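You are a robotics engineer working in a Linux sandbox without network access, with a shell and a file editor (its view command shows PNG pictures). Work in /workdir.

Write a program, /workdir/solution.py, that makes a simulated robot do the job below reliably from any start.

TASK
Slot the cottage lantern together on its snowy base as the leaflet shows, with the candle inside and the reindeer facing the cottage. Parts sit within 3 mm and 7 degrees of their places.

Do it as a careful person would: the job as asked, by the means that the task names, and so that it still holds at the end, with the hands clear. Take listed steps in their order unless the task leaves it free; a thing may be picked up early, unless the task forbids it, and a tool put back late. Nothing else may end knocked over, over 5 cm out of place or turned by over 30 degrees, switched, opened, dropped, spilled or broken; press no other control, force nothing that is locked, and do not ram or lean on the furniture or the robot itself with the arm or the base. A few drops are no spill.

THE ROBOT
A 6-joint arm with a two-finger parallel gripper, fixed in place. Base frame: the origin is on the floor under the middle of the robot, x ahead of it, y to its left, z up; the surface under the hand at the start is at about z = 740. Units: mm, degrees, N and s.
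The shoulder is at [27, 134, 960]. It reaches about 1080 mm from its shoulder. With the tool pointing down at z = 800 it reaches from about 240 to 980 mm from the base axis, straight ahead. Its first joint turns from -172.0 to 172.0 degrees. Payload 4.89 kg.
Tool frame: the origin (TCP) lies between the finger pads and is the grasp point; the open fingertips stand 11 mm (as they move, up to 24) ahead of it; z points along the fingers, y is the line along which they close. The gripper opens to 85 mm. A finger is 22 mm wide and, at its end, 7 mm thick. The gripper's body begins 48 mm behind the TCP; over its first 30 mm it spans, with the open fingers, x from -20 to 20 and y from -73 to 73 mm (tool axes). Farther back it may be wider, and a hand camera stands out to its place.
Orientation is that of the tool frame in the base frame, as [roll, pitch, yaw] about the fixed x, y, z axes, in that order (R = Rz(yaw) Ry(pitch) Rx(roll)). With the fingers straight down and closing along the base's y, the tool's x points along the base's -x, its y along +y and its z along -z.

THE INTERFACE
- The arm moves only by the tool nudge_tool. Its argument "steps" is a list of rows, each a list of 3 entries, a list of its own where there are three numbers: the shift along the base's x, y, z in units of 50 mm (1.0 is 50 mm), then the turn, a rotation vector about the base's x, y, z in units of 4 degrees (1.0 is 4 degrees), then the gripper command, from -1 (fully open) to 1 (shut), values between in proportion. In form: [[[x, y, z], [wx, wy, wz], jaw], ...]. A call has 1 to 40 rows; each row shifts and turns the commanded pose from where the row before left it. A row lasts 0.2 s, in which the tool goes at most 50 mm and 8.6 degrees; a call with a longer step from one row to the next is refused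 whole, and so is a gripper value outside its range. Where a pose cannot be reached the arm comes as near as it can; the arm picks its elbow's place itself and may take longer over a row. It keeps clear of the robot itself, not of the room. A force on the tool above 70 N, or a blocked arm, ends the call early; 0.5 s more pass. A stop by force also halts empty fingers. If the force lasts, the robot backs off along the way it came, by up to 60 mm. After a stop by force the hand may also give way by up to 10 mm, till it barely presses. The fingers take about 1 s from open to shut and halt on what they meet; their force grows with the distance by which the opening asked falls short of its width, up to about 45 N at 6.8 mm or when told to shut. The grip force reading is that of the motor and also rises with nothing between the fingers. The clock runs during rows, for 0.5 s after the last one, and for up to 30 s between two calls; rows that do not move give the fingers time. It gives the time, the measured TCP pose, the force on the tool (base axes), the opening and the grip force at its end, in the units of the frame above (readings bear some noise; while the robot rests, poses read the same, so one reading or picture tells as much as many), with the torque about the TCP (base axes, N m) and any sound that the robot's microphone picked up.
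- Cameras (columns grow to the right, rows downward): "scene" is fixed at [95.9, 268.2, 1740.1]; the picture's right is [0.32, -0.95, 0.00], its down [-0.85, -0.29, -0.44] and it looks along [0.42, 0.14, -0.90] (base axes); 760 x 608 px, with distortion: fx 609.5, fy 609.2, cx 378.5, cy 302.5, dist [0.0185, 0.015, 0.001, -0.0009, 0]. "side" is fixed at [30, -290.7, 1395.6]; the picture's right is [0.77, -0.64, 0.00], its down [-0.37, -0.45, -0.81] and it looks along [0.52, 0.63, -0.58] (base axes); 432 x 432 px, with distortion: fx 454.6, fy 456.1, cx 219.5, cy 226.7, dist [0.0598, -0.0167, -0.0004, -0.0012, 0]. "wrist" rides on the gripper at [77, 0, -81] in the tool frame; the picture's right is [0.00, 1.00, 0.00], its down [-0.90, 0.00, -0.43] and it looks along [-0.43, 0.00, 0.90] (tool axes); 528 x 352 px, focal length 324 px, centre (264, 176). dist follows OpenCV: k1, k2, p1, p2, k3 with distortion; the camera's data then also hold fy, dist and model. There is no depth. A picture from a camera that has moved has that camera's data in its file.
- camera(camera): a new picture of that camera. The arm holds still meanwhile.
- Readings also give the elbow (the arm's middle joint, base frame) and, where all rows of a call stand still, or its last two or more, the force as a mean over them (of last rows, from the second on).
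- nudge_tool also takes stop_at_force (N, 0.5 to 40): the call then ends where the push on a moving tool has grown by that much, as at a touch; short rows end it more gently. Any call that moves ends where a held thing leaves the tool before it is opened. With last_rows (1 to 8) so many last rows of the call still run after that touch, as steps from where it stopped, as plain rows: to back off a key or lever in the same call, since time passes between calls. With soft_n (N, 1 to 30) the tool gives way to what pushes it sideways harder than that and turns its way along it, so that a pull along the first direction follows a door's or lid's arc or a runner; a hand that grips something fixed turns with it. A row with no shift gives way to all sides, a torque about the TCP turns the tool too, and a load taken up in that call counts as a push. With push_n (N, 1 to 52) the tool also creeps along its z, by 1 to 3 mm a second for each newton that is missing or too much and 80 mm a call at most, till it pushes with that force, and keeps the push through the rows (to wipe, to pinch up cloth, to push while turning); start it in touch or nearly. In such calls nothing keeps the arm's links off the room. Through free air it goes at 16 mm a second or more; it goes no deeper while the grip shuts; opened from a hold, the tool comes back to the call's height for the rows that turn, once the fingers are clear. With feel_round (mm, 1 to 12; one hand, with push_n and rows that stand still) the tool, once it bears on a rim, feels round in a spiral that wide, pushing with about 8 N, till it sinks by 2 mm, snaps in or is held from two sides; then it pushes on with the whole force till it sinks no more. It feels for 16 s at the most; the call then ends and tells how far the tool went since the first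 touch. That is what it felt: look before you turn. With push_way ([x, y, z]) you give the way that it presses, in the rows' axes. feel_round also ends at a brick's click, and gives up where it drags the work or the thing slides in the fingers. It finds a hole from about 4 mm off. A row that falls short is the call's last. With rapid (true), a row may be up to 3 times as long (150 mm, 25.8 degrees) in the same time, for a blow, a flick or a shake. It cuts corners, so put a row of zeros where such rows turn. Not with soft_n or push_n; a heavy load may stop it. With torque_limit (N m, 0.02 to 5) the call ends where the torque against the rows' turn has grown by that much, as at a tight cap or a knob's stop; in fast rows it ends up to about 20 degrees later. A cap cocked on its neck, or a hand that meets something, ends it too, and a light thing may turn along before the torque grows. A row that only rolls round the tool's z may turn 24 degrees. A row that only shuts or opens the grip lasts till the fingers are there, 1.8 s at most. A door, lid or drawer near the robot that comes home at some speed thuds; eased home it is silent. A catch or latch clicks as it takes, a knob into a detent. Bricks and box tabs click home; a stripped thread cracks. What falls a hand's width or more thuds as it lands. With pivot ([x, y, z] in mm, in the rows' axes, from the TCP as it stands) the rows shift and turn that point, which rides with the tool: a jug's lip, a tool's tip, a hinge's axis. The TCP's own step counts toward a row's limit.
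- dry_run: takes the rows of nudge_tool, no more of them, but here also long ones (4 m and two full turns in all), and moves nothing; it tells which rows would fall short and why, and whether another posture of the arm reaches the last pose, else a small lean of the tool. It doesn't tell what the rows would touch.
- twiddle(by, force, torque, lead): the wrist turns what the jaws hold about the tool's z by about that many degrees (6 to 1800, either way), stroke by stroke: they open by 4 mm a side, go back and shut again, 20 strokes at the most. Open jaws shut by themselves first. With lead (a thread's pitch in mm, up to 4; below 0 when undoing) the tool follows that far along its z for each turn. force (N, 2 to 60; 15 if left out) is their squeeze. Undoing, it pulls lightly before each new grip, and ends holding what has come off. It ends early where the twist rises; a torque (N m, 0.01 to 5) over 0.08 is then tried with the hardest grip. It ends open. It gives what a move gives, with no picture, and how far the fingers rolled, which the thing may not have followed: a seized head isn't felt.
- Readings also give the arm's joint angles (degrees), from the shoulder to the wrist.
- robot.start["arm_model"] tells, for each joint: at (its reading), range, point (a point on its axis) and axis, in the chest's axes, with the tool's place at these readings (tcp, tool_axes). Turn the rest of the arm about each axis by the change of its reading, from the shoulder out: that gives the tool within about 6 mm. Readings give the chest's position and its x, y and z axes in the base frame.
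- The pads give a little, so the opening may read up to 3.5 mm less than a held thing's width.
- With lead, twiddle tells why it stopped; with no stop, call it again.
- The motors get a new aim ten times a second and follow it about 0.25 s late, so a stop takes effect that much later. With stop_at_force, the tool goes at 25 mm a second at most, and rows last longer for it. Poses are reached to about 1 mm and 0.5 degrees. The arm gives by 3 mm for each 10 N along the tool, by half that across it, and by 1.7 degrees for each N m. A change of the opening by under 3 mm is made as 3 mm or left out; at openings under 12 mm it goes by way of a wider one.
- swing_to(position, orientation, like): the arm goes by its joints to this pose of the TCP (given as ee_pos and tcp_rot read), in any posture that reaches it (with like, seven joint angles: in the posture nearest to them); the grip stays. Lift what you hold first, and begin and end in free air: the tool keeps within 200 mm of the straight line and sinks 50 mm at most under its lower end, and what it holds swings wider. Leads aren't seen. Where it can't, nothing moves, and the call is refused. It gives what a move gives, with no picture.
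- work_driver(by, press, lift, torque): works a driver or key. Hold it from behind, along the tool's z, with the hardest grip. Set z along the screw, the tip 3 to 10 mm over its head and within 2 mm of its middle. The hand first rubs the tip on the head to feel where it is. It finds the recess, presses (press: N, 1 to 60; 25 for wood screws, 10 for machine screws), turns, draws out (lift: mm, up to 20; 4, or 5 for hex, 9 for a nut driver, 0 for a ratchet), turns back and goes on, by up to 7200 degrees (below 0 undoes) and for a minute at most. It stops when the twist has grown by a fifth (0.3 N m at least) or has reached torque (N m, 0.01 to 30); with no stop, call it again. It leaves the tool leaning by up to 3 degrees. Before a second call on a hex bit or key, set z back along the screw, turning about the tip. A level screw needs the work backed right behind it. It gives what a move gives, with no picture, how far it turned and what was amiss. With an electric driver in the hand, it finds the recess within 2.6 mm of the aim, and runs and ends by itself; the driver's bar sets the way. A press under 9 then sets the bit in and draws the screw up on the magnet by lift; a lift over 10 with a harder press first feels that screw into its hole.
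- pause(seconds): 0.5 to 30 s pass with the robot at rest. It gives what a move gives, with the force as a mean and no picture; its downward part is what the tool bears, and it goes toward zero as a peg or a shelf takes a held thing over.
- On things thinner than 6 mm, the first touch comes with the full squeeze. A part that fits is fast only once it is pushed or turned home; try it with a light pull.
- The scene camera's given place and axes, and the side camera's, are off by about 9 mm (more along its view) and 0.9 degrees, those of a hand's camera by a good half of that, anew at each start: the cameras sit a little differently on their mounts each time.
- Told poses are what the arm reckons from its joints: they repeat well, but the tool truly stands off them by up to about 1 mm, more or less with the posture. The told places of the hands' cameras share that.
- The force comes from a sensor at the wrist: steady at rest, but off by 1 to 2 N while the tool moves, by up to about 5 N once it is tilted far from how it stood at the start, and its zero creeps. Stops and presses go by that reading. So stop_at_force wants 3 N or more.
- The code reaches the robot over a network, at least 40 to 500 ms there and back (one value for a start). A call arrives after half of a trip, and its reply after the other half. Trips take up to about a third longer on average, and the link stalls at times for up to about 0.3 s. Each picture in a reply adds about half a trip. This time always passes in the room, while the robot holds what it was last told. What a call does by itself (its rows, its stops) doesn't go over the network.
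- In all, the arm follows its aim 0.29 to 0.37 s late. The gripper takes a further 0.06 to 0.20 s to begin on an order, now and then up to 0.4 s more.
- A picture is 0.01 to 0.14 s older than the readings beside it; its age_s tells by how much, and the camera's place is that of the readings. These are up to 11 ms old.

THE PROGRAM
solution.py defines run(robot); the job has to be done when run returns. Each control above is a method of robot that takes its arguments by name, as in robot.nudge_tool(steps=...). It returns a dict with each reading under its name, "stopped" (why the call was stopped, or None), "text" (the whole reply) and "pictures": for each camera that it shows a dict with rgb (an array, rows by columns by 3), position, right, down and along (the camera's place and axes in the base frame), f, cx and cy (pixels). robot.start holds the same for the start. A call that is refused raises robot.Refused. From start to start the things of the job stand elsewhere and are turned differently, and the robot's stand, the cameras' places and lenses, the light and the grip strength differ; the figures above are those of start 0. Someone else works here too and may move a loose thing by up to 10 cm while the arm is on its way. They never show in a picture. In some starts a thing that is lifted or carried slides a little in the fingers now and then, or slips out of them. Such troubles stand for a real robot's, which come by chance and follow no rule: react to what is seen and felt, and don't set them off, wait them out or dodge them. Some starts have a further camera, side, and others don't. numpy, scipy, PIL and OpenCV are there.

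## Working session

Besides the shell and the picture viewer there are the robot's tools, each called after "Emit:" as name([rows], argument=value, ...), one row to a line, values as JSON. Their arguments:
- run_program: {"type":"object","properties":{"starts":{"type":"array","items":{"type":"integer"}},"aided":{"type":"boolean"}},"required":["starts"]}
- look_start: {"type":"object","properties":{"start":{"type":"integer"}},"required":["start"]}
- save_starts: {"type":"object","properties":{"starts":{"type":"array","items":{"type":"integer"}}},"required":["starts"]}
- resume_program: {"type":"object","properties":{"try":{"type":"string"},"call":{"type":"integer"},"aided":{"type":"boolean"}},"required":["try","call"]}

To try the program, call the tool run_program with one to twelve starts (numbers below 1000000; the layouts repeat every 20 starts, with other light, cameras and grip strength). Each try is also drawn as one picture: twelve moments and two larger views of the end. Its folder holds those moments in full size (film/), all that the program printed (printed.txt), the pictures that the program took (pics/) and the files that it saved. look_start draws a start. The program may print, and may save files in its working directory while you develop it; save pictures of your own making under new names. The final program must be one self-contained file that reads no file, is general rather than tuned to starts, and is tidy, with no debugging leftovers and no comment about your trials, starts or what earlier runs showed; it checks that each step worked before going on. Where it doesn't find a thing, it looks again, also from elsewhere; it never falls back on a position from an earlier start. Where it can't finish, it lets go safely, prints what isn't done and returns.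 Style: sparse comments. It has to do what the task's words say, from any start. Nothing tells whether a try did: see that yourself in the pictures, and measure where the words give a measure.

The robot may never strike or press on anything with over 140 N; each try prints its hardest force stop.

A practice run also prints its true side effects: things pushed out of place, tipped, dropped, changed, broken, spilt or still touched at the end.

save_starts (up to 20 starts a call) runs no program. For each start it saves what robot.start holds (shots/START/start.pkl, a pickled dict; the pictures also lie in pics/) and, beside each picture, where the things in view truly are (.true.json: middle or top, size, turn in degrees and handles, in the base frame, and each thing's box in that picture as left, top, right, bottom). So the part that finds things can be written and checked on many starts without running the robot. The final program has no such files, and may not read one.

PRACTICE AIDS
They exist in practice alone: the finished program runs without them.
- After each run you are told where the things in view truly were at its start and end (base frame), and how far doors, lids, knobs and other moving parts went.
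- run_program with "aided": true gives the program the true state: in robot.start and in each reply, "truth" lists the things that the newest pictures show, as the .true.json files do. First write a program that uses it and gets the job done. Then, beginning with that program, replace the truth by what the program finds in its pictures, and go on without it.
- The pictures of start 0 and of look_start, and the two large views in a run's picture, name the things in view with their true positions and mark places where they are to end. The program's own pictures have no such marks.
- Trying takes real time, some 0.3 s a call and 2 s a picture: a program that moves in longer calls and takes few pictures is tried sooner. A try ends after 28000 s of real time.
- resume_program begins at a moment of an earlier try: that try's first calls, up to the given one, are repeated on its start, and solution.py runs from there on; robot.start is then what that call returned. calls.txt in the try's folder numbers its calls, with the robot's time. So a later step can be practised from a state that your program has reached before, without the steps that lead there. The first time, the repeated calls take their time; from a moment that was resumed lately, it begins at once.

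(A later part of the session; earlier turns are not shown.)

```bash
cd /workdir; cat dev/job.py
```

```text
# ---------------------------------------------------------------- looking

LEVEL = (20, 20, 5, 0.1, 0.1, 5)
SIDES = ((-55, 62), (0, 80), (55, 62))


def looking(at, distance, azimuth, elevation):
    h, el = heading(azimuth), np.radians(elevation)
    z, x = np.cos(el) * h - np.sin(el) * EZ, np.cross(EZ, h)
    return pose(at - distance * z, np.array([x, np.cross(z, x), z]).T)


def bearing(p):
    return np.degrees(np.arctan2(p[1], p[0]))


class Scout:
    """Takes the hand round the table and keeps the scene up to date. held: the load's pose in the tool frame."""

    def __init__(self, robot):
        self.robot, self.arm = robot, Arm(robot)
        self.scene = Scene(self.arm.kin)
        self.mount = np.eye(4)
        self.lens = inv(self.arm.T) @ place_of(robot.start["pictures"]["wrist"])
        self.pictures, self.surveys, self.calibrated = 1, 0, False
        self.load = self.held = None

    def look(self):
        reply = self.robot.camera(camera="wrist")
        picture = reply["pictures"]["wrist"]
        self.pictures += 1
        self.lens = self.lens @ twist(offset_of(inv(self.arm.T @ self.lens) @ place_of(picture)) / self.pictures)
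        view = View(picture, self.lens, self.arm.width, self.mount)
        record(self, reply, view)  #D
        return view

    def raised(self, tool, extra=0):
        """The pose lifted till the hand and its load pass over all the parts, and drawn into reach."""
        P = hand_shape(40).points
        if self.load:
            P = np.vstack([P, apply(self.held, self.load.shape.points)])
        tool = shifted(tool, EZ * max(0, self.scene.tallest(self.load) + 22 + extra - apply(tool, P)[:, 2].min()))
        while np.hypot(*tool[:2, 3]) > 600 and not self.arm.kin.reaches(tool):
            tool = shifted(tool, -15 * heading(bearing(tool[:3, 3])))
        return tool

    def go(self, goal):
        """Up, across and down."""
        bodies = [hand_shape(round(max(self.arm.width, 42.5 * (1 - self.arm.jaw))))]
        bodies += [self.load.shape.moved(self.held)] if self.load else []
        for extra in (0, 25, 70, 160):
            legs = [self.raised(T, extra) for T in (self.arm.aim, goal)]
            if all(self.scene.room(b, T, self.load) > 12 for T in self.arm.path(legs[0], legs[1:], 40, 20) for b in bodies):
                break
        if not self.arm.reach(*legs, goal):
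            say("short", offset_of(goal)[:3], offset_of(inv(goal) @ self.arm.T), self.arm.q, self.arm.stopped)  #D
            self.scene.missed.append(goal)
            raise Trouble("the arm didn't get through")

    def watch(self, at, distance, wishes):
        """A picture from the first of these (azimuth, elevation) that is free, or None."""
        for azimuth, elevation in wishes:
            tool = looking(at, distance, azimuth, elevation) @ inv(self.lens)
            if self.scene.ease(tool) > 4 and self.scene.room(hand_shape(85), tool) > 20:
                self.arm.open(85)
                self.go(tool)
                return self.look()

    def watch_round(self, at, distance, sides):
        """Pictures from these sides (turn from the arm's own, elevation), or from near them."""
        out = bearing(at)
        views = [self.watch(at, distance, [(out + k * turn, el - d) for k in (1, 0.5) for d in (0, 12, 22)]) for turn, el in sides]
        return [view for view in views if view]

    def watch_part(self, part, earlier):
        """A picture from where most of the part shows, away from the earlier ones."""
        def merit(wish):
            cam = looking(part.centre, 230, *wish)
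            fresh = all(cam[:3, 2] @ view.cam[:3, 2] < 0.9 for view in earlier)
            return self.scene.shows(part, cam[:3, 3]) * (fresh + 0.1) * (1 - abs(wrap(wish[0] - out)) / 500)

        out = bearing(part.centre)
        wishes = itertools.product(out + np.arange(-180, 180, 20), (45, 65))
        return self.watch(part.centre, 230, sorted(wishes, key=merit, reverse=True))

    def survey(self):
        """Pictures of the whole table, each time from other places."""
        turn = (0, 10, -10)[self.surveys % 3]
        self.surveys += 1
        views = [self.watch(radius * heading(a + turn) + self.scene.table * EZ, 470, [(a + turn, el - d) for d in (0, 8, 16)])
                 for radius, el, azimuths in ((470, 80, (-12, 20, 52)), (760, 66, (52, 30, 8, -14))) for a in azimuths]
        return [view for view in views if view]

    def find_base(self, views):
        scene, base = self.scene, self.scene.base

        def built(T):
            return [(p.shape, T @ inv(base.T) @ p.T) for p in scene.parts if p.placed]

        poses = [T @ S for T in self.scene.top.scan(BASE, 16, views, range(0, 180, 3), 12) for S in (np.eye(4), HALF_TURN)]
        rough = [fit(BASE, T, views, LEVEL, built(T), (8, 5, 4)) for T in poses + ([] if base.T is None else [base.T])]
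        for guess in sorted(rough, key=lambda m: -m.worth)[:4]:
            say("base guess", offset_of(guess.T), round(guess.worth, 1))  #D
            close = self.watch_round(guess.T[:3, 3], 280, [(0, 65)])
            for S in (np.eye(4), HALF_TURN) if close else ():
                match = locate(BASE, guess.T @ S, close, (14, 14, 8, 0, 0, 4), LEVEL, built(guess.T @ S))
                say("  close", round(match.share, 2), match.count)  #D
                if match.share > 0.78 and match.count > 80:
                    return scene.shift_base(match.T)
        raise Trouble("the base wasn't found")

    def calibrate(self):
        base = self.scene.base
        views = self.watch_round(base.T[:3, 3], 230, ((0, 52), (-90, 64), (-45, 90), (45, 90), (90, 64)))
        pairs = [(locate(BASE, base.T, [view], (10, 10, 10, 0, 0, 3), [20] * 6), view) for view in views]
        say("cal", [round(m.share, 2) for m, _ in pairs])  #D
        if len(pairs) < 3 or min(match.share for match, _ in pairs) < 0.7:
            raise Trouble("the base didn't show well from all sides")
        base.T = calibrate(*zip(*pairs), self.mount)
        self.scene.table = self.scene.top.z = base.T[2, 3] - 16
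        self.calibrated = True
        say("mount", offset_of(self.mount), "base", offset_of(base.T))  #D

    def find_board(self, board, views):
        """The plates in its racks tell which board it is and which way round it lies."""
        racked = [p for p in self.scene.parts if p.rack and p.rack[0] is board and not p.placed]

        def shares(T):
            return [fit(p.shape, T @ pose(p.rack[1]), views, (1, 1, 0.2, 0.3, 0.3, 0.5), [(BOARD, T)]).share for p in racked]

        for guess in self.scene.top.scan(BOARD, 15, views, range(0, 180, 2), 16) if racked else ():
            T = fit(BOARD, guess, views, (20, 20, 0.2, 0.1, 0.1, 5), (), (8, 5, 3, 2)).T
            for S in (T, T @ HALF_TURN):
                say("  rack", board.name, offset_of(S)[[0, 1, 5]], [round(s, 2) for s in shares(S)])  #D
                if np.median(shares(S)) > 0.6:
                    board.T = S
                    for part in racked:
                        part.T = S @ pose(part.rack[1])
                    return
        if board.T is None:
            raise Trouble("the %s wasn't found" % board.name)

    def take_stock(self):
        """Surveys the table and finds whatever isn't known or has moved."""
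        scene, views = self.scene, self.survey()

        def gone(thing):
            return thing.T is None or fit(thing.shape, thing.T, views, [1] * 6, scene.around(thing.centre, thing)).share < 0.5

        self.scene.top = Table(views, scene.table)
        if gone(scene.leaflet):
            poses = self.scene.top.scan(LEAFLET, 0, views, range(-180, 0, 2), 8)
            scene.leaflet.T = max((fit(LEAFLET, T, views, LEVEL, (), (8, 5, 4)) for T in poses), key=lambda m: m.worth).T
        self.find_base(views)
        if not self.calibrated:
            self.calibrate()
        for board in filter(gone, scene.boards):
            self.find_board(board, views)
        for part in scene.parts:
            if not part.rack and not part.placed and gone(part):
                part.T = None
        for spot in self.scene.top.spots(views, [scene.boards, [scene.base]], scene.known()):
            missing = [p for p in scene.parts if p.T is None]
            if missing and all(p.T is None or np.linalg.norm(p.centre - spot) > 30 for p in scene.parts):
                self.identify(missing, spot, self.watch_round(spot, 270, SIDES))

    def identify(self, parts, spot, views):
        """Notes which of the parts, if any, rests at the spot."""
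        scene = self.scene
        matches = [find_at(p.shape, spot, views, scene.around(spot), functools.partial(scene.gap, p)) for p in parts]
        match, part = max(zip(matches, parts), key=lambda o: o[0].worth)
        say("  spot", spot, *["%s %.2f/%d" % (p.name, m.share, m.count) for m, p in zip(matches, parts)])  #D
        if match.share > 0.68 and match.worth > 4.2:
            part.T = match.T
            say("  found", part.name, offset_of(part.T), round(tilt_of(part.T)), err(part))  #D

    def search(self, part):
        """Looks for a part round the place where it was last, also up on the cottage, then all over the table."""
        scene = self.scene
        if part.T is not None:
            site, part.T = np.r_[part.centre[:2], scene.table + 8], None
            views = self.watch_round(site, 300, SIDES)
            spots = self.scene.top.spots(views, [scene.boards, [scene.base]], scene.known()) if views else []
            for spot in [p for p in spots if np.linalg.norm(p - site) < 130][:3] + [site + h * EZ for h in (0, 45, 85)]:
                if part.T is None:
                    self.identify([part], spot, views)
        if part.T is None:
            self.take_stock()
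        if part.T is None:
            raise Trouble("it wasn't found")

    def track_base(self, view, span):
        scene, base = self.scene, self.scene.base
        match = locate(BASE, base.T, [view], (span, span, 0, 0, 0, span / 2), (5, 5, 0.3, 0.05, 0.05, 3), scene.around(base.centre, base))
        say("  base", round(match.share, 2), match.count, offset_of(inv(base.T) @ match.T))  #D
        if match.share > 0.6 and match.count > 30:
            scene.shift_base(match.T)
        return match.share > 0.6 or match.count <= 30

    def sight(self, part):
        """Close pictures in which the part's pose is refined; None if it isn't there."""
        scene, views = self.scene, []
        spans = (8, 8, 4, 10, 10, 0) if part.is_roof else (8, 8, 8, 0, 0, 0) if part.shape is CANDLE else (8, 8, 4, 0, 0, 4)
        for _ in range(2):
            view = self.watch_part(part, views)
            if not view:
                break
            views.append(view)
            if np.linalg.norm(part.centre - scene.base.centre) < 130:
                self.track_base(view, 3)
            match = locate(part.shape, part.T, views, spans, part.slack(), scene.around(part.centre, part))
            say("  sight", round(match.share, 2), match.count, offset_of(inv(part.T) @ match.T))  #D
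            if match.share > 0.6 and match.count > 30:
                part.T = match.T
                return views


# ---------------------------------------------------------------- building

ASIDES = [(0, 0.8), (0, -0.8), (1.5, 0), (-1.5, 0), (0, 1.6), (0, -1.6), (1.5, 0.8), (-1.5, -0.8), (3, 0), (-3, 0)]
PATIENCE = 8


class Builder(Scout):
    grip = origin = None

    def aim_at(self, T):
        return T @ inv(self.held)

    def pick(self, part, start, grip, views):
        arm, scene = self.arm, self.scene
        part.T, tool = start, start @ grip.G
        way, others = grip.way(tool), scene.around(part.centre, part)
        clear = (apply(start, part.shape.points) @ way).max() + 8 - (apply(tool, hand_shape(grip.width).points) @ way).min()
        arm.open(grip.width + OPEN)
        self.go(shifted(tool, clear * way))
        near = self.look()
        say("  alone", round(fit(part.shape, start, [near], part.slack(), others).share, 2))  #D
        if fit(part.shape, start, [near], part.slack(), others).share < 0.4:
            raise Trouble("it isn't where it was")
        part.T = fit(part.shape, start, views + [near], part.slack(), others).T
        say("  near", offset_of(inv(start) @ part.T), "tilt", round(tilt_of(tool)), "grip", grip.width, grip.pinch, offset_of(grip.G)[:3])  #D
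        tool = shifted(part.T @ grip.G, -0.8 * grip.pinch * EZ)
        down = arm.move(shifted(tool, (clear - 5) * way), tool, step=5, rest=1, stop_at_force=8)
        if not down or abs(arm.grip(0) - grip.width + 0.7) > 2.8:
            say("  missed", down, arm.width, offset_of(inv(tool) @ arm.T))  #D
            arm.grip(grip.width + OPEN)
            arm.move(shifted(tool, clear * way), step=10)
            raise Trouble("the fingers didn't get hold of it")
        say("  grip", arm.width, "force", arm.force, "err", offset_of(inv(tool) @ arm.T))  #D
        self.held = twist(offset_of(inv(arm.T) @ part.T @ grip.G) * [1, 0, 1, 0, 1, 0]) @ inv(grip.G)
        self.load, self.grip, self.origin, arm.least = part, grip, part.T, arm.width - 2.5
        out = shifted(arm.aim, 16 * lift_of(tool))
        if not arm.move(out, shifted(out, 50 * EZ), step=8):
            raise Trouble("it is stuck")

    def release(self):
        arm, self.load = self.arm, None
        arm.least = None
        arm.move(shifted(arm.aim, EZ * max(0, (arm.T - arm.aim)[2, 3] - 0.5)))
        arm.grip(self.grip.width + OPEN)
        arm.move(shifted(arm.aim, 50 * self.grip.way(arm.aim)), step=10)

    def track_load(self, view):
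        """Follows the load as it slides or turns between the pads. Held by its faces, a plate shows too little."""
        part = self.load
        part.T = view.tool @ self.held
        if self.grip.width > 10:
            shape, others = part.shape.moved(self.held), self.scene.around(part.centre, part)
            sigma = (6, 0.4, 6, 0.5, 8, 0.5)
            near = fit(shape, view.tool, [view], sigma, others)
            far = locate(shape, view.tool, [view], (4, 0, 4, 0, 60, 0) if self.grip.pinch else (14, 0, 14, 0, 8, 0), sigma, others)
            match = far if far.share > near.share + 0.1 else near
            say("  load", round(near.share, 2), round(far.share, 2), match.count, offset_of(inv(view.tool) @ match.T))  #D
            if match.share > 0.55:
                part.T = match.T @ self.held
                self.held = inv(view.tool) @ part.T

    def check_on(self, span):
        """A picture that renews the poses of the load and of the base."""
        view = self.look()
        self.track_load(view)
        if not self.track_base(view, span):
            raise Trouble("the base isn't where it was")
        return view

    def put(self, part, place):
        scene = self.scene
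        high = pose((-15, 0, 70)) if part.is_roof else pose((0, 0, part.depth + 35))
        self.go(self.raised(self.aim_at(scene.base.T @ place @ high)))
        view = self.check_on(6)
        if not (self.seat_roof(part, place, view) if part.is_roof else self.seat(part, place)):
            raise Trouble("it didn't go in")
        part.T = scene.base.T @ place
        self.release()

    def seat(self, part, place):
        """Lowers the part by touch. The highest stop tells how far it has slid in the fingers."""
        arm, scene = self.arm, self.scene

        def tool(height, aside=(0, 0)):
            return self.aim_at(scene.base.T @ place @ pose((*aside, height)))

        def height():
            return (inv(scene.base.T @ place) @ arm.T @ self.held)[2, 3]

        arm.reach(tool(part.depth + 35), step=20)
        if not arm.move(tool(part.depth + 10), step=3, stop_at_force=5):
            arm.move(shifted(arm.aim, (part.depth + 4) * EZ), step=5)
        self.check_on(2)
        highest, short = part.depth, part.depth < 20
        for aside in [(0, 0)] + [(0, 4), (0, 0)] * short + ASIDES:
            arm.reach(tool(height(), aside), step=10)
            e0 = offset_of(inv(scene.base.T @ place) @ arm.T @ self.held)  #D
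            if short or arm.move(tool(8, aside), step=2.5, stop_at_force=8):
                arm.move(tool(-4, aside), step=1.2, stop_at_force=12)
            say("  seat", aside, e0, "->", offset_of(inv(scene.base.T @ place) @ arm.T @ self.held), "F", arm.force, bool(arm.stopped))  #D
            highest = max(highest, height())
            if height() < part.snag + highest - part.depth:
                return True
            arm.move(shifted(arm.aim, (part.depth + 6) * EZ), step=6)
        return False

    def seat_roof(self, part, place, view):
        """The slots leave half a millimetre along the ridge, so the roof is steered by the gables' tabs."""
        arm, scene = self.arm, self.scene
        gables = [p for p in scene.parts if p.shape in (DOOR_GABLE, WINDOW_GABLE)]
        for bias in (0, 0.4, -0.4, 0, 0.8, -0.8):
            seat, shifts = scene.base.T @ place, []
            for gable in gables:
                gable.T = fit(gable.shape, gable.T, [view], (0.4, 0.4, 0.2, 1.5, 0.2, 1), scene.around(gable.centre, gable)).T
                tab = max(apply(gable.T, [(23.6, 0, 82.9), (-23.6, 0, 82.9)]), key=lambda p: p @ seat[:3, 0])
                shifts.append(apply(inv(seat), tab) - [-16, 0, 3])
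            say("  tabs", np.round(shifts, 2).tolist())  #D
            seat = seat @ pose(np.mean(shifts, axis=0) * [1, 1, 0])
            hover = shifted(seat @ pose((-1.3, bias, 7)), 5 * EZ)
            arm.reach(self.aim_at(seat @ pose((-3, 0, 25))), self.aim_at(hover), step=15)
            self.line_up(part, gables, seat, hover)
            entered = shifted(arm.aim, -7 * EZ)
            arm.move(entered, shifted(entered, -9 * seat[:3, 2]), step=0.8, stop_at_force=12)
            say("  seat", bias, offset_of(inv(seat) @ arm.T @ self.held), "F", arm.force, bool(arm.stopped))  #D
            if (inv(seat) @ arm.T @ self.held)[2, 3] < part.snag:
                return True
            arm.move(shifted(arm.aim, 8 * EZ), step=2)
            arm.reach(self.aim_at(seat @ pose((-5, 0, 50))), step=15)
            view = self.check_on(2)
        return False

    def line_up(self, roof, gables, seat, hover):
        """Brings the roof's slots over the tabs; the last tenths come from rolling the hand, which is finer."""
        arm, slots, roll = self.arm, np.array([-16, 0, -4]), 0
        pair = Shape(*(s.moved(inv(seat) @ g.T) for g in gables for s in g.shape.solids))
        others = [(p.shape, p.T) for p in self.scene.parts if p.placed and p not in gables]
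        for _ in range(7):
            view = self.look()
            self.track_load(view)
            seen = fit(pair, seat, [view], (0.3, 1, 0.3, 0.05, 0.05, 0.05), others + [(roof.shape, roof.T)])
            miss = apply(inv(seen.T) @ roof.T, slots) - apply(inv(seat) @ hover, slots)
            say("  miss", round(seen.share, 2), seen.count, np.round(miss, 2).tolist(), roll)  #D
            near = abs(miss[0]) < 1 and abs(miss[2]) < 2
            if near and abs(miss[1]) < 0.22:
                return
            lever = inv(self.held)[2, 3] + 4
            turn, shift = -np.degrees(miss[1] / lever), np.zeros(3)
            if not near or abs(roll + turn) > 1.3:
                turn, shift = -roll, -seat[:3, :3] @ (miss - [0, np.radians(roll) * lever, 0])
            roll += turn
            arm.move(pose(arm.aim[:3, 3] + shift, rot(seat[:3, 0] * turn) @ arm.aim[:3, :3]), rest=1)

    def set_down(self):
        """Stands the load on a free spot, as upright as the grip allows, or else where it came from."""
        arm, scene, part = self.arm, self.scene, self.load
        arm.move(self.raised(arm.aim))
        self.track_load(self.look())
        grip = Grip(inv(self.held), self.grip.width, pinch=self.grip.pinch)
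        options = (scene.easiest(poses, grip, part)[0] for poses in scene.rests(part))
        rest = next((T for T in options if T is not None), self.origin)
        say("  rest", offset_of(rest), "tool tilt", round(tilt_of(rest @ grip.G)))  #D
        self.go(self.aim_at(shifted(rest, 35 * EZ)))
        self.track_load(self.look())
        arm.reach(self.aim_at(shifted(rest, 30 * EZ)))
        if arm.move(self.aim_at(shifted(rest, 5 * EZ)), step=2, stop_at_force=4):
            arm.move(self.aim_at(shifted(rest, -6 * EZ)), step=0.7, stop_at_force=4)
        say("  down", offset_of(inv(rest) @ arm.T @ self.held), arm.force, bool(arm.stopped))  #D
        part.T = shifted(rest, -EZ)
        self.release()

    def advance(self, part, views):
        """Puts the part in its place or, if no grip allows that, where it can be gripped better."""
        scene = self.scene
        plan = scene.plan(part, part.holds, [scene.base.T @ part.place @ S for S in part.turns])
        if plan:
            start, grip, place = plan
            place = inv(scene.base.T) @ place
            self.pick(part, start, grip, views)
            return self.put(part, place)
        for poses in scene.rests(part):
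            plan = poses and scene.plan(part, part.spares, poses)
            if plan:
                self.pick(part, *plan[:2], views)
                return self.set_down()
        raise Trouble("no grip reaches it")

    def recover(self, part):
        """After a step that failed: frees the hand and renews what may have changed."""
        arm = self.arm
        if self.load and arm.least:
            self.set_down()
            self.take_stock()
        elif self.load:
            part.T, self.load = arm.T @ self.held, None
            arm.move(self.raised(arm.aim))
            self.search(part)

    def install(self, part):
        trouble, troubles = None, 0
        part.placed = False
        for _ in range(2 * PATIENCE):
            try:
                if self.load:
                    self.recover(part)
                elif trouble and troubles % 3 == 0:
                    self.take_stock()
                trouble = None
                views = part.T is not None and self.sight(part)
                if not views:
                    self.search(part)
                elif self.scene.at_home(part):
                    part.placed = True
                    return
                else:
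                    self.advance(part, views)
            except Trouble as error:
                trouble, troubles = error, troubles + 1
                print("%s: %s" % (part.name, trouble))
                say("TROUBLE", part.name, trouble)  #D
                if troubles == PATIENCE:
                    break
        raise Trouble("the %s isn't in its place" % part.name)

    def disturbed(self):
        """The parts that plainly aren't in their places any more."""
        scene, found = self.scene, []
        views = self.watch_round(scene.base.T[:3, 3] + 35 * EZ, 260, ((-80, 50), (0, 45), (80, 50)))
        for part in scene.parts if views and self.track_base(views[-1], 3) else ():
            match = fit(part.shape, part.T, views, part.slack(), scene.around(part.centre, part))
            say("  final", part.name, round(match.share, 2), match.count, offset_of(inv(scene.base.T @ part.place) @ match.T)[:3])  #D
            if match.count > 100 and match.share < 0.33:
                found.append(part)
        return found

    def build(self):
        self.arm.move(shifted(self.arm.aim, EZ * max(0, 1070 - self.arm.aim[2, 3])))
        for tries_left in (2, 1, 0):
            try:
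                self.take_stock()
                break
            except Trouble:
                if not tries_left:
                    raise
        for part in self.scene.parts:
            say("\n" + part.name)  #D
            self.install(part)
        for part in self.disturbed():
            self.install(part)

    def retire(self):
        """Puts down what is still held and takes the hand clear."""
        try:
            if self.load and self.arm.least:
                self.set_down()
        except Trouble:
            self.arm.least = None
            self.arm.grip(85)
        self.load = None
        self.arm.move(self.raised(self.arm.aim, 60))


def run(robot):
    builder = Builder(robot)
    try:
        builder.build()
    except (Trouble, robot.Refused) as trouble:
        print("Stopped: %s. Not in place: %s." % (trouble, ", ".join(p.name for p in builder.scene.parts if not p.placed)))
    finally:  #D
        finish(builder)  #D
    builder.retire()
```

```bash
cd /workdir; cat dev/vision.py dev/finding.py; cat dev/dbg.py dev/inject.py dev/show.py
```

```text
# ---------------------------------------------------------------- seeing

def edge_field(rgb, blur):
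    """Edge direction as a doubled angle, scaled by a soft measure of the contrast."""
    img = cv2.GaussianBlur(rgb, (0, 0), 0.7)
    gx, gy = (cv2.Sobel(img, cv2.CV_32F, dx, 1 - dx, scale=1 / 8) for dx in (1, 0))
    z = np.dstack([(gx * gx - gy * gy).mean(2), (2 * gx * gy).mean(2)])
    size = np.linalg.norm(z, axis=2, keepdims=True) + 1e-6
    return cv2.GaussianBlur(z / size * np.minimum(1, np.sqrt(np.sqrt(size) / 25)) * size / (size + 3), (0, 0), blur)


def sample(img, uv):
    uv = uv.astype(np.float32)
    return cv2.remap(img, uv[..., 0], uv[..., 1], cv2.INTER_LINEAR, borderMode=cv2.BORDER_CONSTANT)


def place_of(picture):
    u, _, v = np.linalg.svd(np.array([picture["right"], picture["down"], picture["along"]], float).T)
    return pose(picture["position"], u @ v)


class View:
    """A wrist picture. Its true place is the told one, corrected by the mount."""

    def __init__(self, picture, lens, opening, mount):
        self.told, self.mount = place_of(picture), mount
        self.tool = self.told @ inv(lens)
        self.rgb = np.ascontiguousarray(picture["rgb"][..., :3], np.float32)
        self.light = (self.rgb / 255) ** 2.2
        self.size = np.array(self.rgb.shape[1::-1])
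        self.f, self.centre = picture["f"], np.array([picture["cx"], picture["cy"]]) - 0.5
        self.hand = hand_shape(int(np.clip(round(opening), 0, 85)))
        self.fields = {}

    @property
    def cam(self):
        return self.told @ self.mount

    def project(self, P):
        Q = apply(inv(self.cam), P)
        return Q[..., :2] / np.maximum(Q[..., 2:], 1) * self.f + self.centre

    def field(self, blur):
        if blur not in self.fields:
            self.fields[blur] = edge_field(self.rgb, blur)
        return self.fields[blur]

    def mask(self, outlines, margin=0):
        """The pixels inside the hulls of these sets of points, grown or shrunk by a margin."""
        mask = np.zeros(self.size[::-1], np.uint8)
        for P in outlines:
            ahead = P[apply(inv(self.cam), P)[:, 2] > 5]
            if len(ahead) > 2:
                cv2.fillConvexPoly(mask, cv2.convexHull(np.round(self.project(ahead)).astype(np.int32)), 1)
        grow = cv2.dilate if margin > 0 else cv2.erode
        return grow(mask, np.ones((2 * abs(margin) + 1,) * 2, np.uint8)) > 0

    def covered(self, things, margin=4):
        """The pixels taken up by these things and by the hand."""
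        return self.mask([apply(T, s.corners()) for shape, T in things for s in shape.bulk]
                         + [apply(self.tool, s.corners()) for s in self.hand.solids], margin)

    def sees(self, P, others):
        uv = self.project(P)
        ok = ((uv > 3) & (uv < self.size - 4)).all(1)
        ok[ok] = unhidden(self.cam[:3, 3], P[ok], list(others) + [(self.hand, self.tool)])
        return ok

    def edges(self, shape, T, others):
        """The shape's edge points that show, with their normals in the picture."""
        e = shape.shown(apply(inv(T), self.cam[:3, 3]))
        e = e[self.sees(apply(T, e[:, :3]), others)]
        e = e[np.unique(np.round(self.project(apply(T, e[:, :3])) / 1.5) @ [1, 1000], return_index=True)[1]]
        along = self.project(apply(T, e[:, :3] + 0.2 * e[:, 3:6])) - self.project(apply(T, e[:, :3]))
        return e[:, :3], unit(along[:, ::-1] * [1, -1])

    def nearest_edge(self, uv, normals, reach):
        """For each point, the place of the likeliest edge along its normal, and whether there is one."""
        s = np.arange(-reach - 2, reach + 2.1, 0.5)
        line = uv[:, None] + s[None, :, None] * normals[:, None]
        side = (normals[:, ::-1] * [1, -1])[:, None]
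        profile = sum(sample(self.light, np.clip(line + k * side, 0, self.size - 1)) for k in (-1, 0, 1)) / 3
        slope = ndimage.gaussian_filter1d(profile, 1.0, axis=1, order=1) * 2
        g = np.sqrt((slope ** 2).mean(2))
        a, b, c = g[:, :-2], g[:, 1:-1], g[:, 2:]
        s, contrast = s[1:-1], 116 * b / (profile[:, 1:-1].mean(2) + 0.002) ** 0.545
        worth = np.sqrt(contrast) * np.exp(-0.5 * (s / reach) ** 2) * ((b > a) & (b >= c) & (contrast > 3) & (np.abs(s) <= reach))
        i, rows = worth.argmax(1), np.arange(len(uv))
        a, b, c = a[rows, i], b[rows, i], c[rows, i]
        offset = s[i] + 0.25 * np.clip((a - c) / np.minimum(a - 2 * b + c, -1e-9), -1, 1)
        return uv + offset[:, None] * normals, worth[rows, i] > 0

    def slopes(self, T, P, normals):
        """Pixels along the normals for each mm and degree that the shape, or the camera, moves."""
        M = inv(self.cam) @ T
        Q = apply(M, P)
        g = self.f / Q[:, 2:] * np.c_[normals, -(normals * Q[:, :2]).sum(1) / Q[:, 2]]
        h = g @ M[:3, :3]
        return np.c_[h, np.radians(np.cross(P, h))], -np.c_[g, np.radians(np.cross(Q, g))]


class Match:
    def __init__(self, T, share=0.0, count=0):
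        self.T, self.share, self.count = T, share, count
        self.worth = (share - 0.5) * np.sqrt(count)


def fit(shape, T, views, sigma, others=(), reaches=(3, 2, 1.5, 1.5), prior=None):
    """Draws a pose onto the edges in the pictures. sigma: how far (mm, degrees) it may leave the prior."""
    prior, stiff = T if prior is None else prior, 1 / np.array(sigma, float) ** 2
    for reach in reaches:
        pairs = []
        for view in views:
            P, n = view.edges(shape, T, others)
            if len(P):
                pairs.append((view, P, n) + view.nearest_edge(view.project(apply(T, P)), n, reach))
        if not pairs:
            return Match(T)
        for _ in range(3):
            H, b, near = np.diag(stiff), -stiff * offset_of(inv(prior) @ T), []
            for view, P, n, q, found in pairs:
                r = ((q - view.project(apply(T, P))) * n).sum(1)
                J, w = view.slopes(T, P, n)[0], found / (1 + (3 * r / reach) ** 2)
                H, b = H + J.T @ (J * w[:, None]), b + J.T @ (w * r)
                near.append(found & (np.abs(r) < 0.6 * reach))
            T = T @ twist(np.linalg.solve(H, b))
    near = np.concatenate(near)
    return Match(T, near.mean(), len(near))


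def hunt(shape, T, view, spans, others=(), keep=3):
    """The best poses on a grid round T; spans (mm, degrees) are in the shape's own axes."""
    P, n = view.edges(shape, T, others)
    if len(P) < 8:
        return [T]
    pick = np.unique(np.linspace(0, len(P) - 1, 250).astype(int))
    P, n = P[pick], n[pick]
    pixels = np.sqrt((view.slopes(T, P, n)[0] ** 2).mean(0)) * np.array(spans, float)
    blur = 1.0
    while np.prod(2 * np.ceil(pixels / blur / 1.2) + 1) > 12000:
        blur *= 1.5
    axes = [np.linspace(-s, s, 2 * int(k) + 1) for s, k in zip(spans, np.ceil(pixels / blur / 1.2))]
    shifts, turns = (np.stack(np.meshgrid(*a, indexing="ij"), -1).reshape(-1, 3) for a in (axes[:3], axes[3:]))
    wanted = np.c_[n[:, 0] ** 2 - n[:, 1] ** 2, 2 * n[:, 0] * n[:, 1]]
    scores = np.array([(sample(view.field(blur), view.project(apply(T, P @ rot(w).T + shifts[:, None]))) * wanted).sum(2).mean(1)
                       for w in turns]).reshape([len(a) for a in axes[3:] + axes[:3]])
    peaks = np.flatnonzero(scores == ndimage.maximum_filter(scores, 3, mode="nearest"))
    peaks = peaks[np.argsort(-scores.ravel()[peaks])[:keep]]
    return [T @ pose(shifts[i % len(shifts)], rot(turns[i // len(shifts)])) for i in peaks]


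def locate(shape, T, views, spans, sigma, others=()):
    """A grid search in the last picture, then a fit in all of them."""
    starts = hunt(shape, T, views[-1], spans, others)
    return max((fit(shape, S, views, sigma, others, prior=T) for S in starts), key=lambda m: m.share)


def calibrate(matches, views, mount):
    """Finds how the camera sits on its mount, from pictures of the base. Gives the base's pose."""
    own = [inv(v.cam) @ fit(BASE, m.T, [v], [50] * 6).T for v, m in zip(views, matches)]
    corners = np.c_[box(0, 0, 150, 100), np.zeros(4)]
    level = pose(matches[0].T[:3, 3], rot(EZ * yaw_of(matches[0].T)))

    def base_at(x):
        return level @ pose(x[6:9], rot(EZ * x[9]))

    def misfit(x):
        base = apply(base_at(x), corners)
        seen = [apply(v.told @ twist(x[:6]) @ o, corners) - base for v, o in zip(views, own)]
        return np.r_[np.ravel(seen) / 0.2, x[:6] / [5, 5, 5, 0.5, 0.5, 0.5]]

    x = optimize.least_squares(misfit, np.zeros(10), loss="soft_l1").x
    mount[:] = twist(x[:6])
    return base_at(x)


# ---------------------------------------------------------------- finding

CELL = 3.0
GRID = np.dstack(np.meshgrid(np.arange(150, 1200, CELL), np.arange(-600, 1050, CELL), indexing="ij"))


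def laid_flat(view, image, z):
    """A picture as a map of the plane at this height."""
    return sample(np.float32(image), view.project(np.dstack([GRID, np.full(GRID.shape[:2], z)])))


def mean_map(views, images, masks, z):
    """The mean of the pictures where their masks hold; 0 where none does."""
    weights = [laid_flat(v, m, z) > 0.99 for v, m in zip(views, masks)]
    return np.float32(sum(laid_flat(v, i, z) * w for v, i, w in zip(views, images, weights)) / np.maximum(sum(weights), 1))


def peaks(scores, size, keep):
    found = np.flatnonzero(scores == cv2.dilate(scores, np.ones((size, size))))
    return [(scores.flat[i], GRID.reshape(-1, 2)[i]) for i in found[np.argsort(-scores.flat[found])[:keep]]]


def tones(view):
    """Two measures of hue, and the brightness, all as logarithms."""
    r, g, b = np.log(cv2.GaussianBlur(view.rgb, (0, 0), 1.0) + 12).transpose(2, 0, 1)
    return np.dstack([r - b, 2 * g - r - b, g])


class Table:
    """The table's height, its hue (the commonest one in a survey) and the outline of what has that hue."""

    def __init__(self, views, z):
        self.z = z
        hues = np.vstack([tones(v)[~v.covered([])][::7, :2] for v in views])
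        counts, *bins = np.histogram2d(*hues.T, 100, [(-1, 1)] * 2)
        i, j = np.unravel_index(ndimage.gaussian_filter(counts, 1.5).argmax(), counts.shape)
        self.hue = np.array([bins[0][i], bins[1][j]]) + 0.01
        labels = ndimage.label(ndimage.binary_opening(self.filled(views, z) < -0.3, np.ones((13, 13))))[0]
        sizes = np.bincount(labels.ravel())
        sizes[0] = 0
        self.outline = cv2.convexHull(np.float32(GRID[sizes[labels] > 0.2 * sizes.max()]))[:, 0]
        cells = np.int32((self.outline - GRID[0, 0]) / CELL)[:, ::-1].copy()
        self.inside = CELL * ndimage.distance_transform_edt(cv2.fillConvexPoly(np.zeros(labels.shape), cells, 1))

    def filled(self, views, z):
        """A map that is -1 on the bare table, 1 on other things and 0 where nothing was seen."""
        images = [np.clip((np.abs(tones(v)[..., :2] - self.hue).max(2) - 0.12) / 0.04, -1, 1) for v in views]
        return mean_map(views, images, [~v.covered([]) for v in views], z)

    def scan(self, shape, height, views, yaws, keep):
        """Level poses of a thing whose outline, at this height, stands out best from the table."""
        z = self.z + height
        filled = self.filled(views, z) * (self.inside > 0)
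        footprint = np.array(box(0, 15, 420, 30) if shape is LEAFLET else shape.solids[0].loops[0])
        half, found = int(np.linalg.norm(footprint, axis=1).max() / CELL) + 8, []
        for yaw in yaws:
            cells = (footprint @ rot(EZ * yaw)[:2, :2].T / CELL + half)[:, ::-1]
            inside = cv2.fillPoly(np.zeros((2 * half + 1,) * 2, np.float32), [np.int32(np.round(cells * 16))], 1, shift=4)
            scores = cv2.filter2D(filled, -1, inside - 0.9 * cv2.GaussianBlur(inside, (0, 0), 3), borderType=cv2.BORDER_CONSTANT)
            found += [(score, pose((*p, z), rot(EZ * yaw))) for score, p in peaks(scores, 9, 4)]
        best = []
        for _, T in sorted(found, key=lambda f: -f[0]):
            if len(best) < keep and not any(np.linalg.norm((T - S)[:3, 3]) < 15 and abs(wrap(yaw_of(T) - yaw_of(S))) < 9 for S in best):
                best.append(T)
        return best

    def strange(self, view, surfaces, things):
        """The pixels that differ from the surface they should show, and those that could be judged."""
        tone = tones(view)
        odd, judged = np.zeros((2, *tone.shape[:2]), bool)
        for slabs in [[]] + surfaces:
            outlines = [apply(s.T, s.shape.solids[0].corners() * (1, 1, 0)) for s in slabs]
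            area = view.mask(outlines or [divided(np.insert(self.outline, 2, self.z, 1), 10)], -4)
            area &= ~view.covered([(t.shape, t.T) for t in things if t not in slabs])
            if area.sum() > 400:
                d = tone - np.median(tone[area], axis=0)
                odd |= area & ((np.abs(d[..., :2]) > 0.17).any(2) | (d[..., 2] < -0.7))
                judged |= area
        return ndimage.binary_opening(odd, np.ones((3, 3))), judged

    def spots(self, views, surfaces, things):
        """Places where something unknown lies, the plainest first."""
        share = mean_map(views, *zip(*(self.strange(v, surfaces, things) for v in views)), self.z + 18)
        share = cv2.GaussianBlur(share * np.float32(np.clip(self.inside / 40 - 0.5, 0, 1)), (0, 0), 22 / CELL)
        return [np.r_[p, self.z + 8] for s, p in peaks(share, 21, 12) if s > 0.015]


def directions(step):
    n = int(41253 / step ** 2)
    z = 1 - (2 * np.arange(n) + 1) / n
    return np.array([heading(137.508 * k) for k in range(n)]) * np.sqrt(1 - z ** 2)[:, None] + z[:, None] * EZ


def unexplained(view, things):
    """The pixels that show neither the hand nor an edge of these things."""
    free = np.float32(~view.covered([], 2))
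    for shape, T in things:
        P, n = view.edges(shape, T, things)
        half = 0.6 * shape.solids[0].spacing * view.f / np.linalg.norm(apply(T, P) - view.cam[:3, 3], axis=1, keepdims=True)
        uv, along = view.project(apply(T, P)), half * n[:, ::-1] * [1, -1]
        cv2.polylines(free, list(np.int32(np.round(np.stack([uv - along, uv + along], 1)))), False, 0, 3)
    return free


def tumbled(shape, spot, view, others, keep):
    """Likely poses of a part that rests near the spot in any attitude, from the edges in one picture."""
    eye, mid = view.cam[:3, 3], spot + 18 * EZ
    way, distance = unit(mid - eye), np.linalg.norm(mid - eye)
    axes = rot(swing_of(way, view.cam[:3, 2])) @ view.cam[:3, :3]
    cell, reach = 2.0, 20
    half = int(1.5 * shape.radius / cell) + reach + 2
    plane = mid + cell * (np.dstack(np.mgrid[-half:half + 1, -half:half + 1])[..., ::-1] @ axes[:, :2].T)
    uv = view.project(plane)
    free = cv2.erode(sample(unexplained(view, others), uv), np.ones((2, 2)))[..., None]
    field = edge_field(sample(cv2.GaussianBlur(view.rgb, (0, 0), 1.0), uv), 0.3) * free
    field = (cv2.GaussianBlur(field, (0, 0), 1.0) - cv2.GaussianBlur(field, (0, 0), 4)) * free
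    maps = np.array([field @ np.float32(heading(30 * k)[:2]) for k in range(12)])
    windows = np.lib.stride_tricks.sliding_window_view(maps, (2 * reach + 1,) * 2, (1, 2))
    spins = np.array([rot(EZ * a) for a in range(0, 360, 5)])
    hull, found = np.vstack([s.corners() for s in shape.bulk]) - shape.middle, []
    for d in directions(9):
        R = rot(swing_of(EZ, d))
        e = shape.shown(shape.middle - distance * d)
        e = e[np.unique(np.round(e[:, :3] @ R.T / 3) @ [1, 1000, 0], return_index=True)[1]]
        weight = np.sqrt(len(e))
        e = e[np.linspace(0, len(e) - 1, 90).astype(int)]
        Q, along = (e[:, :3] - shape.middle) @ R.T, e[:, 3:6] @ R.T
        for k, S in enumerate(spins):
            turn = axes @ S @ R
            depth = (spot[2] - (hull @ turn[2]).min() - eye[2]) / way[2]
            at = (Q @ S.T)[:, :2] * (distance / cell / np.maximum(depth + Q[:, 2:], distance / 1.5))
            col, row = np.round(at).astype(int).T + half - reach
            kind = np.round(np.arctan2(along[:, 1], along[:, 0]) * 12 / np.pi + k / 3 + 6).astype(int) % 12
            scores = windows[kind, row, col].sum(0)
            i, j = np.unravel_index(scores.argmax(), scores.shape)
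            found.append((weight * scores[i, j], turn, depth, plane[half - reach + i, half - reach + j] - eye))
    best = []
    for _, turn, depth, ray in sorted(found, key=lambda f: -f[0])[:20 * keep]:
        turn = rot(swing_of(unit(ray), way)) @ turn
        T = pose(eye + depth * unit(ray) - turn @ shape.middle, turn)
        if all(np.abs(shape.distance(S, apply(T, shape.points[::7]))).max() > 6 for S in best):
            best.append(T)
            if len(best) == keep:
                break
    return best


def find_at(shape, spot, views, others, gap):
    """The best match of a part near the spot. gap tells how far a pose floats or is sunk into things."""
    def ranked(matches):
        return sorted(matches, key=lambda m: -m.worth)

    sigma, rough = np.array([20] * 5 + [0.1 if shape is CANDLE else 20]), []
    for view in views:
        singles = (fit(shape, T, [view], sigma / 4, others, (4, 2.5, 1.5)) for T in tumbled(shape, spot, view, others, 40))
        for single in ranked(singles)[:6]:
            ray = unit(apply(single.T, shape.middle) - view.cam[:3, 3])
            rough += ranked(fit(shape, shifted(single.T, d * ray), views, sigma, others, (7, 3)) for d in (-20, -10, 0, 10, 20))[:1]
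    fine = (fit(shape, m.T, views, sigma, others, (4, 3, 2, 1.5, 1.5)) for m in ranked(rough)[:8])
    return next((m for m in ranked(fine) if abs(gap(m.T)) < 5), Match(None))
import pickle, time, sys
np.set_printoptions(precision=1, suppress=True, linewidth=200)
LOG = []
CAM0 = pose([77,0,-81.3],np.array([[0,1,0],[-0.9022,0,-0.4314],[-0.4314,0,0.9022]]).T)
OUT = open('log.txt', 'w') if __name__ != '__main__' else None
def say(*a, **k): print(*a, flush=True, file=OUT, **k)
def record(job, reply, view):
    pic = dict(reply['pictures']['wrist']); f = sys._getframe(2); names = []
    while f and len(names) < 6: names.append(f.f_code.co_name); f = f.f_back
    tag = [n for n in names if not n.startswith(('watch', '<'))][0]
    LOG.append(dict(tag=tag, pic=pic, T=view.tool.copy(), lens=job.lens.copy(), armT=job.arm.T.copy(), width=job.arm.width, truth=reply.get('truth'), mount=job.mount.copy(), table=job.scene.table,
                    things={t.name: None if t.T is None else t.T.copy() for t in job.scene.things}, placed=[p.name for p in job.scene.parts if p.placed], held=job.held if job.load else None,
                    load=job.load.name if job.load else None, G=job.grip.G if job.load else None, clock=job.arm.reply['clock']))
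    say('#%d %.0fs' % (len(LOG) - 1, reply.get('clock') or job.arm.reply['clock']), end=' ')
def err(part):
    n = part.name; key = n.split()[-1] if 'roof' not in n and 'gable' not in n and 'fir' not in n else n
    tr = sorted([t for t in LOG[-1]['truth'] or [] if key in t['name']], key=lambda t: np.linalg.norm(t['centre'] - part.centre))
    return ('err', part.centre - tr[0]['centre'], tr[0]['tilt']) if tr else ''
def finish(job):
    pickle.dump(LOG, open('log.pkl', 'wb'))
    print('placed', sum(p.placed for p in job.scene.parts), 'clock', round(job.arm.reply['clock']))

import random
PATIENCE = 4
_put, _install = Builder.put, Builder.install
DONE = set()
def put(self, part, place):
    rnd = random.Random(str(self.robot.start['ee_pos']) + part.name + SEED)
    if part.name not in DONE and rnd.random() < CHANCE.get(part.name.split()[-1], 0.75):
        DONE.add(part.name)
        high = pose((-15, 0, 70)) if part.is_roof else pose((0, 0, part.depth + 35))
        a, b = self.raised(self.arm.aim), self.raised(self.aim_at(self.scene.base.T @ place @ high))
        path = self.arm.path(a, [b], 15, 4); k = int(rnd.uniform(0.1, 1) * (len(path) - 1))
        self.arm.move(a); self.arm.move(path[k]); least, self.arm.least = self.arm.least, None
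        self.arm.open(self.grip.width + 15); self.arm.move(path[min(k + 3, len(path) - 1)], step=15)
        say('INJECT', part.name, k, len(path)); self.arm.least = least; self.arm.grip(0)
    return _put(self, part, place)
def install(self, part):
    lost = {p.name for p in self.scene.parts[:self.scene.parts.index(part)] if not p.placed}
    if ('wall' in part.name or part.is_roof) and lost & {'door gable', 'window gable'} or 'pointed' in part.name and 'tabbed fir half' in lost: return
    try: _install(self, part)
    except Trouble as e:
        print('FAILED', part.name); say('FAILED', part.name)
        if self.load: raise
Builder.put, Builder.install = put, install
Builder.disturbed = lambda self: []
_print = print
def print(*a, **k):
    if k.get('file') or not ':' in str(a[0]): _print(*a, **k)
SEED = 'a'
CHANCE = {'candle': 0.4}
exec(open('/workdir/dev/env.py').read())
SH={t.name:t.shape for t in Scene(None).things}
def load(run): return pickle.load(open(sorted(glob.glob(f'runs/{run}*'))[0]+'/log.pkl','rb'))
def vw(l): return View(l['pic'],l.get('lens',CAM0),l['width'],l['mount'])
def items(l,names=None):
    d=dict(l['things'])
    if l['load']: d[l['load']]=l['T']@l['held']
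    return [(SH[n],T) for n,T in d.items() if T is not None and (names is None or n in names)]
def raw(l,scale=1,gamma=0.7): return cv2.resize((255*(l['pic']['rgb'][::-1,::-1,:3]/255)**gamma).astype(np.uint8),None,fx=scale,fy=scale,interpolation=cv2.INTER_CUBIC)
if __name__=='__main__' and len(sys.argv)>2 and sys.argv[0].endswith('show.py'):
    L=load(sys.argv[1]); idx=eval(sys.argv[2]); mode=sys.argv[3] if len(sys.argv)>3 else 'raw'
    cols=2 if len(idx)<=6 else 3; sc=1.5 if cols==2 else 1
    grid([raw(L[i],sc) if mode=='raw' else cv2.resize(draw(vw(L[i]),items(L[i])),None,fx=sc/2,fy=sc/2,interpolation=cv2.INTER_AREA) for i in idx],cols,labels=[f"{i} {L[i]['tag']}" for i in idx])
def builder(l,s=0):
    class R: start=pickle.load(open(f'shots/{s}/start.pkl','rb'))
    j=Builder(R); j.scene.table=l['table']; j.mount[:]=l['mount']
    for t in j.scene.things: t.T=l['things'][t.name]
    for p in j.scene.parts: p.placed=p.name in l['placed']
    j.scene.top=type('t',(),dict(outline=np.array([[290,-420],[1080,860]])))
    j.P={p.name:p for p in j.scene.parts}
    return j
```

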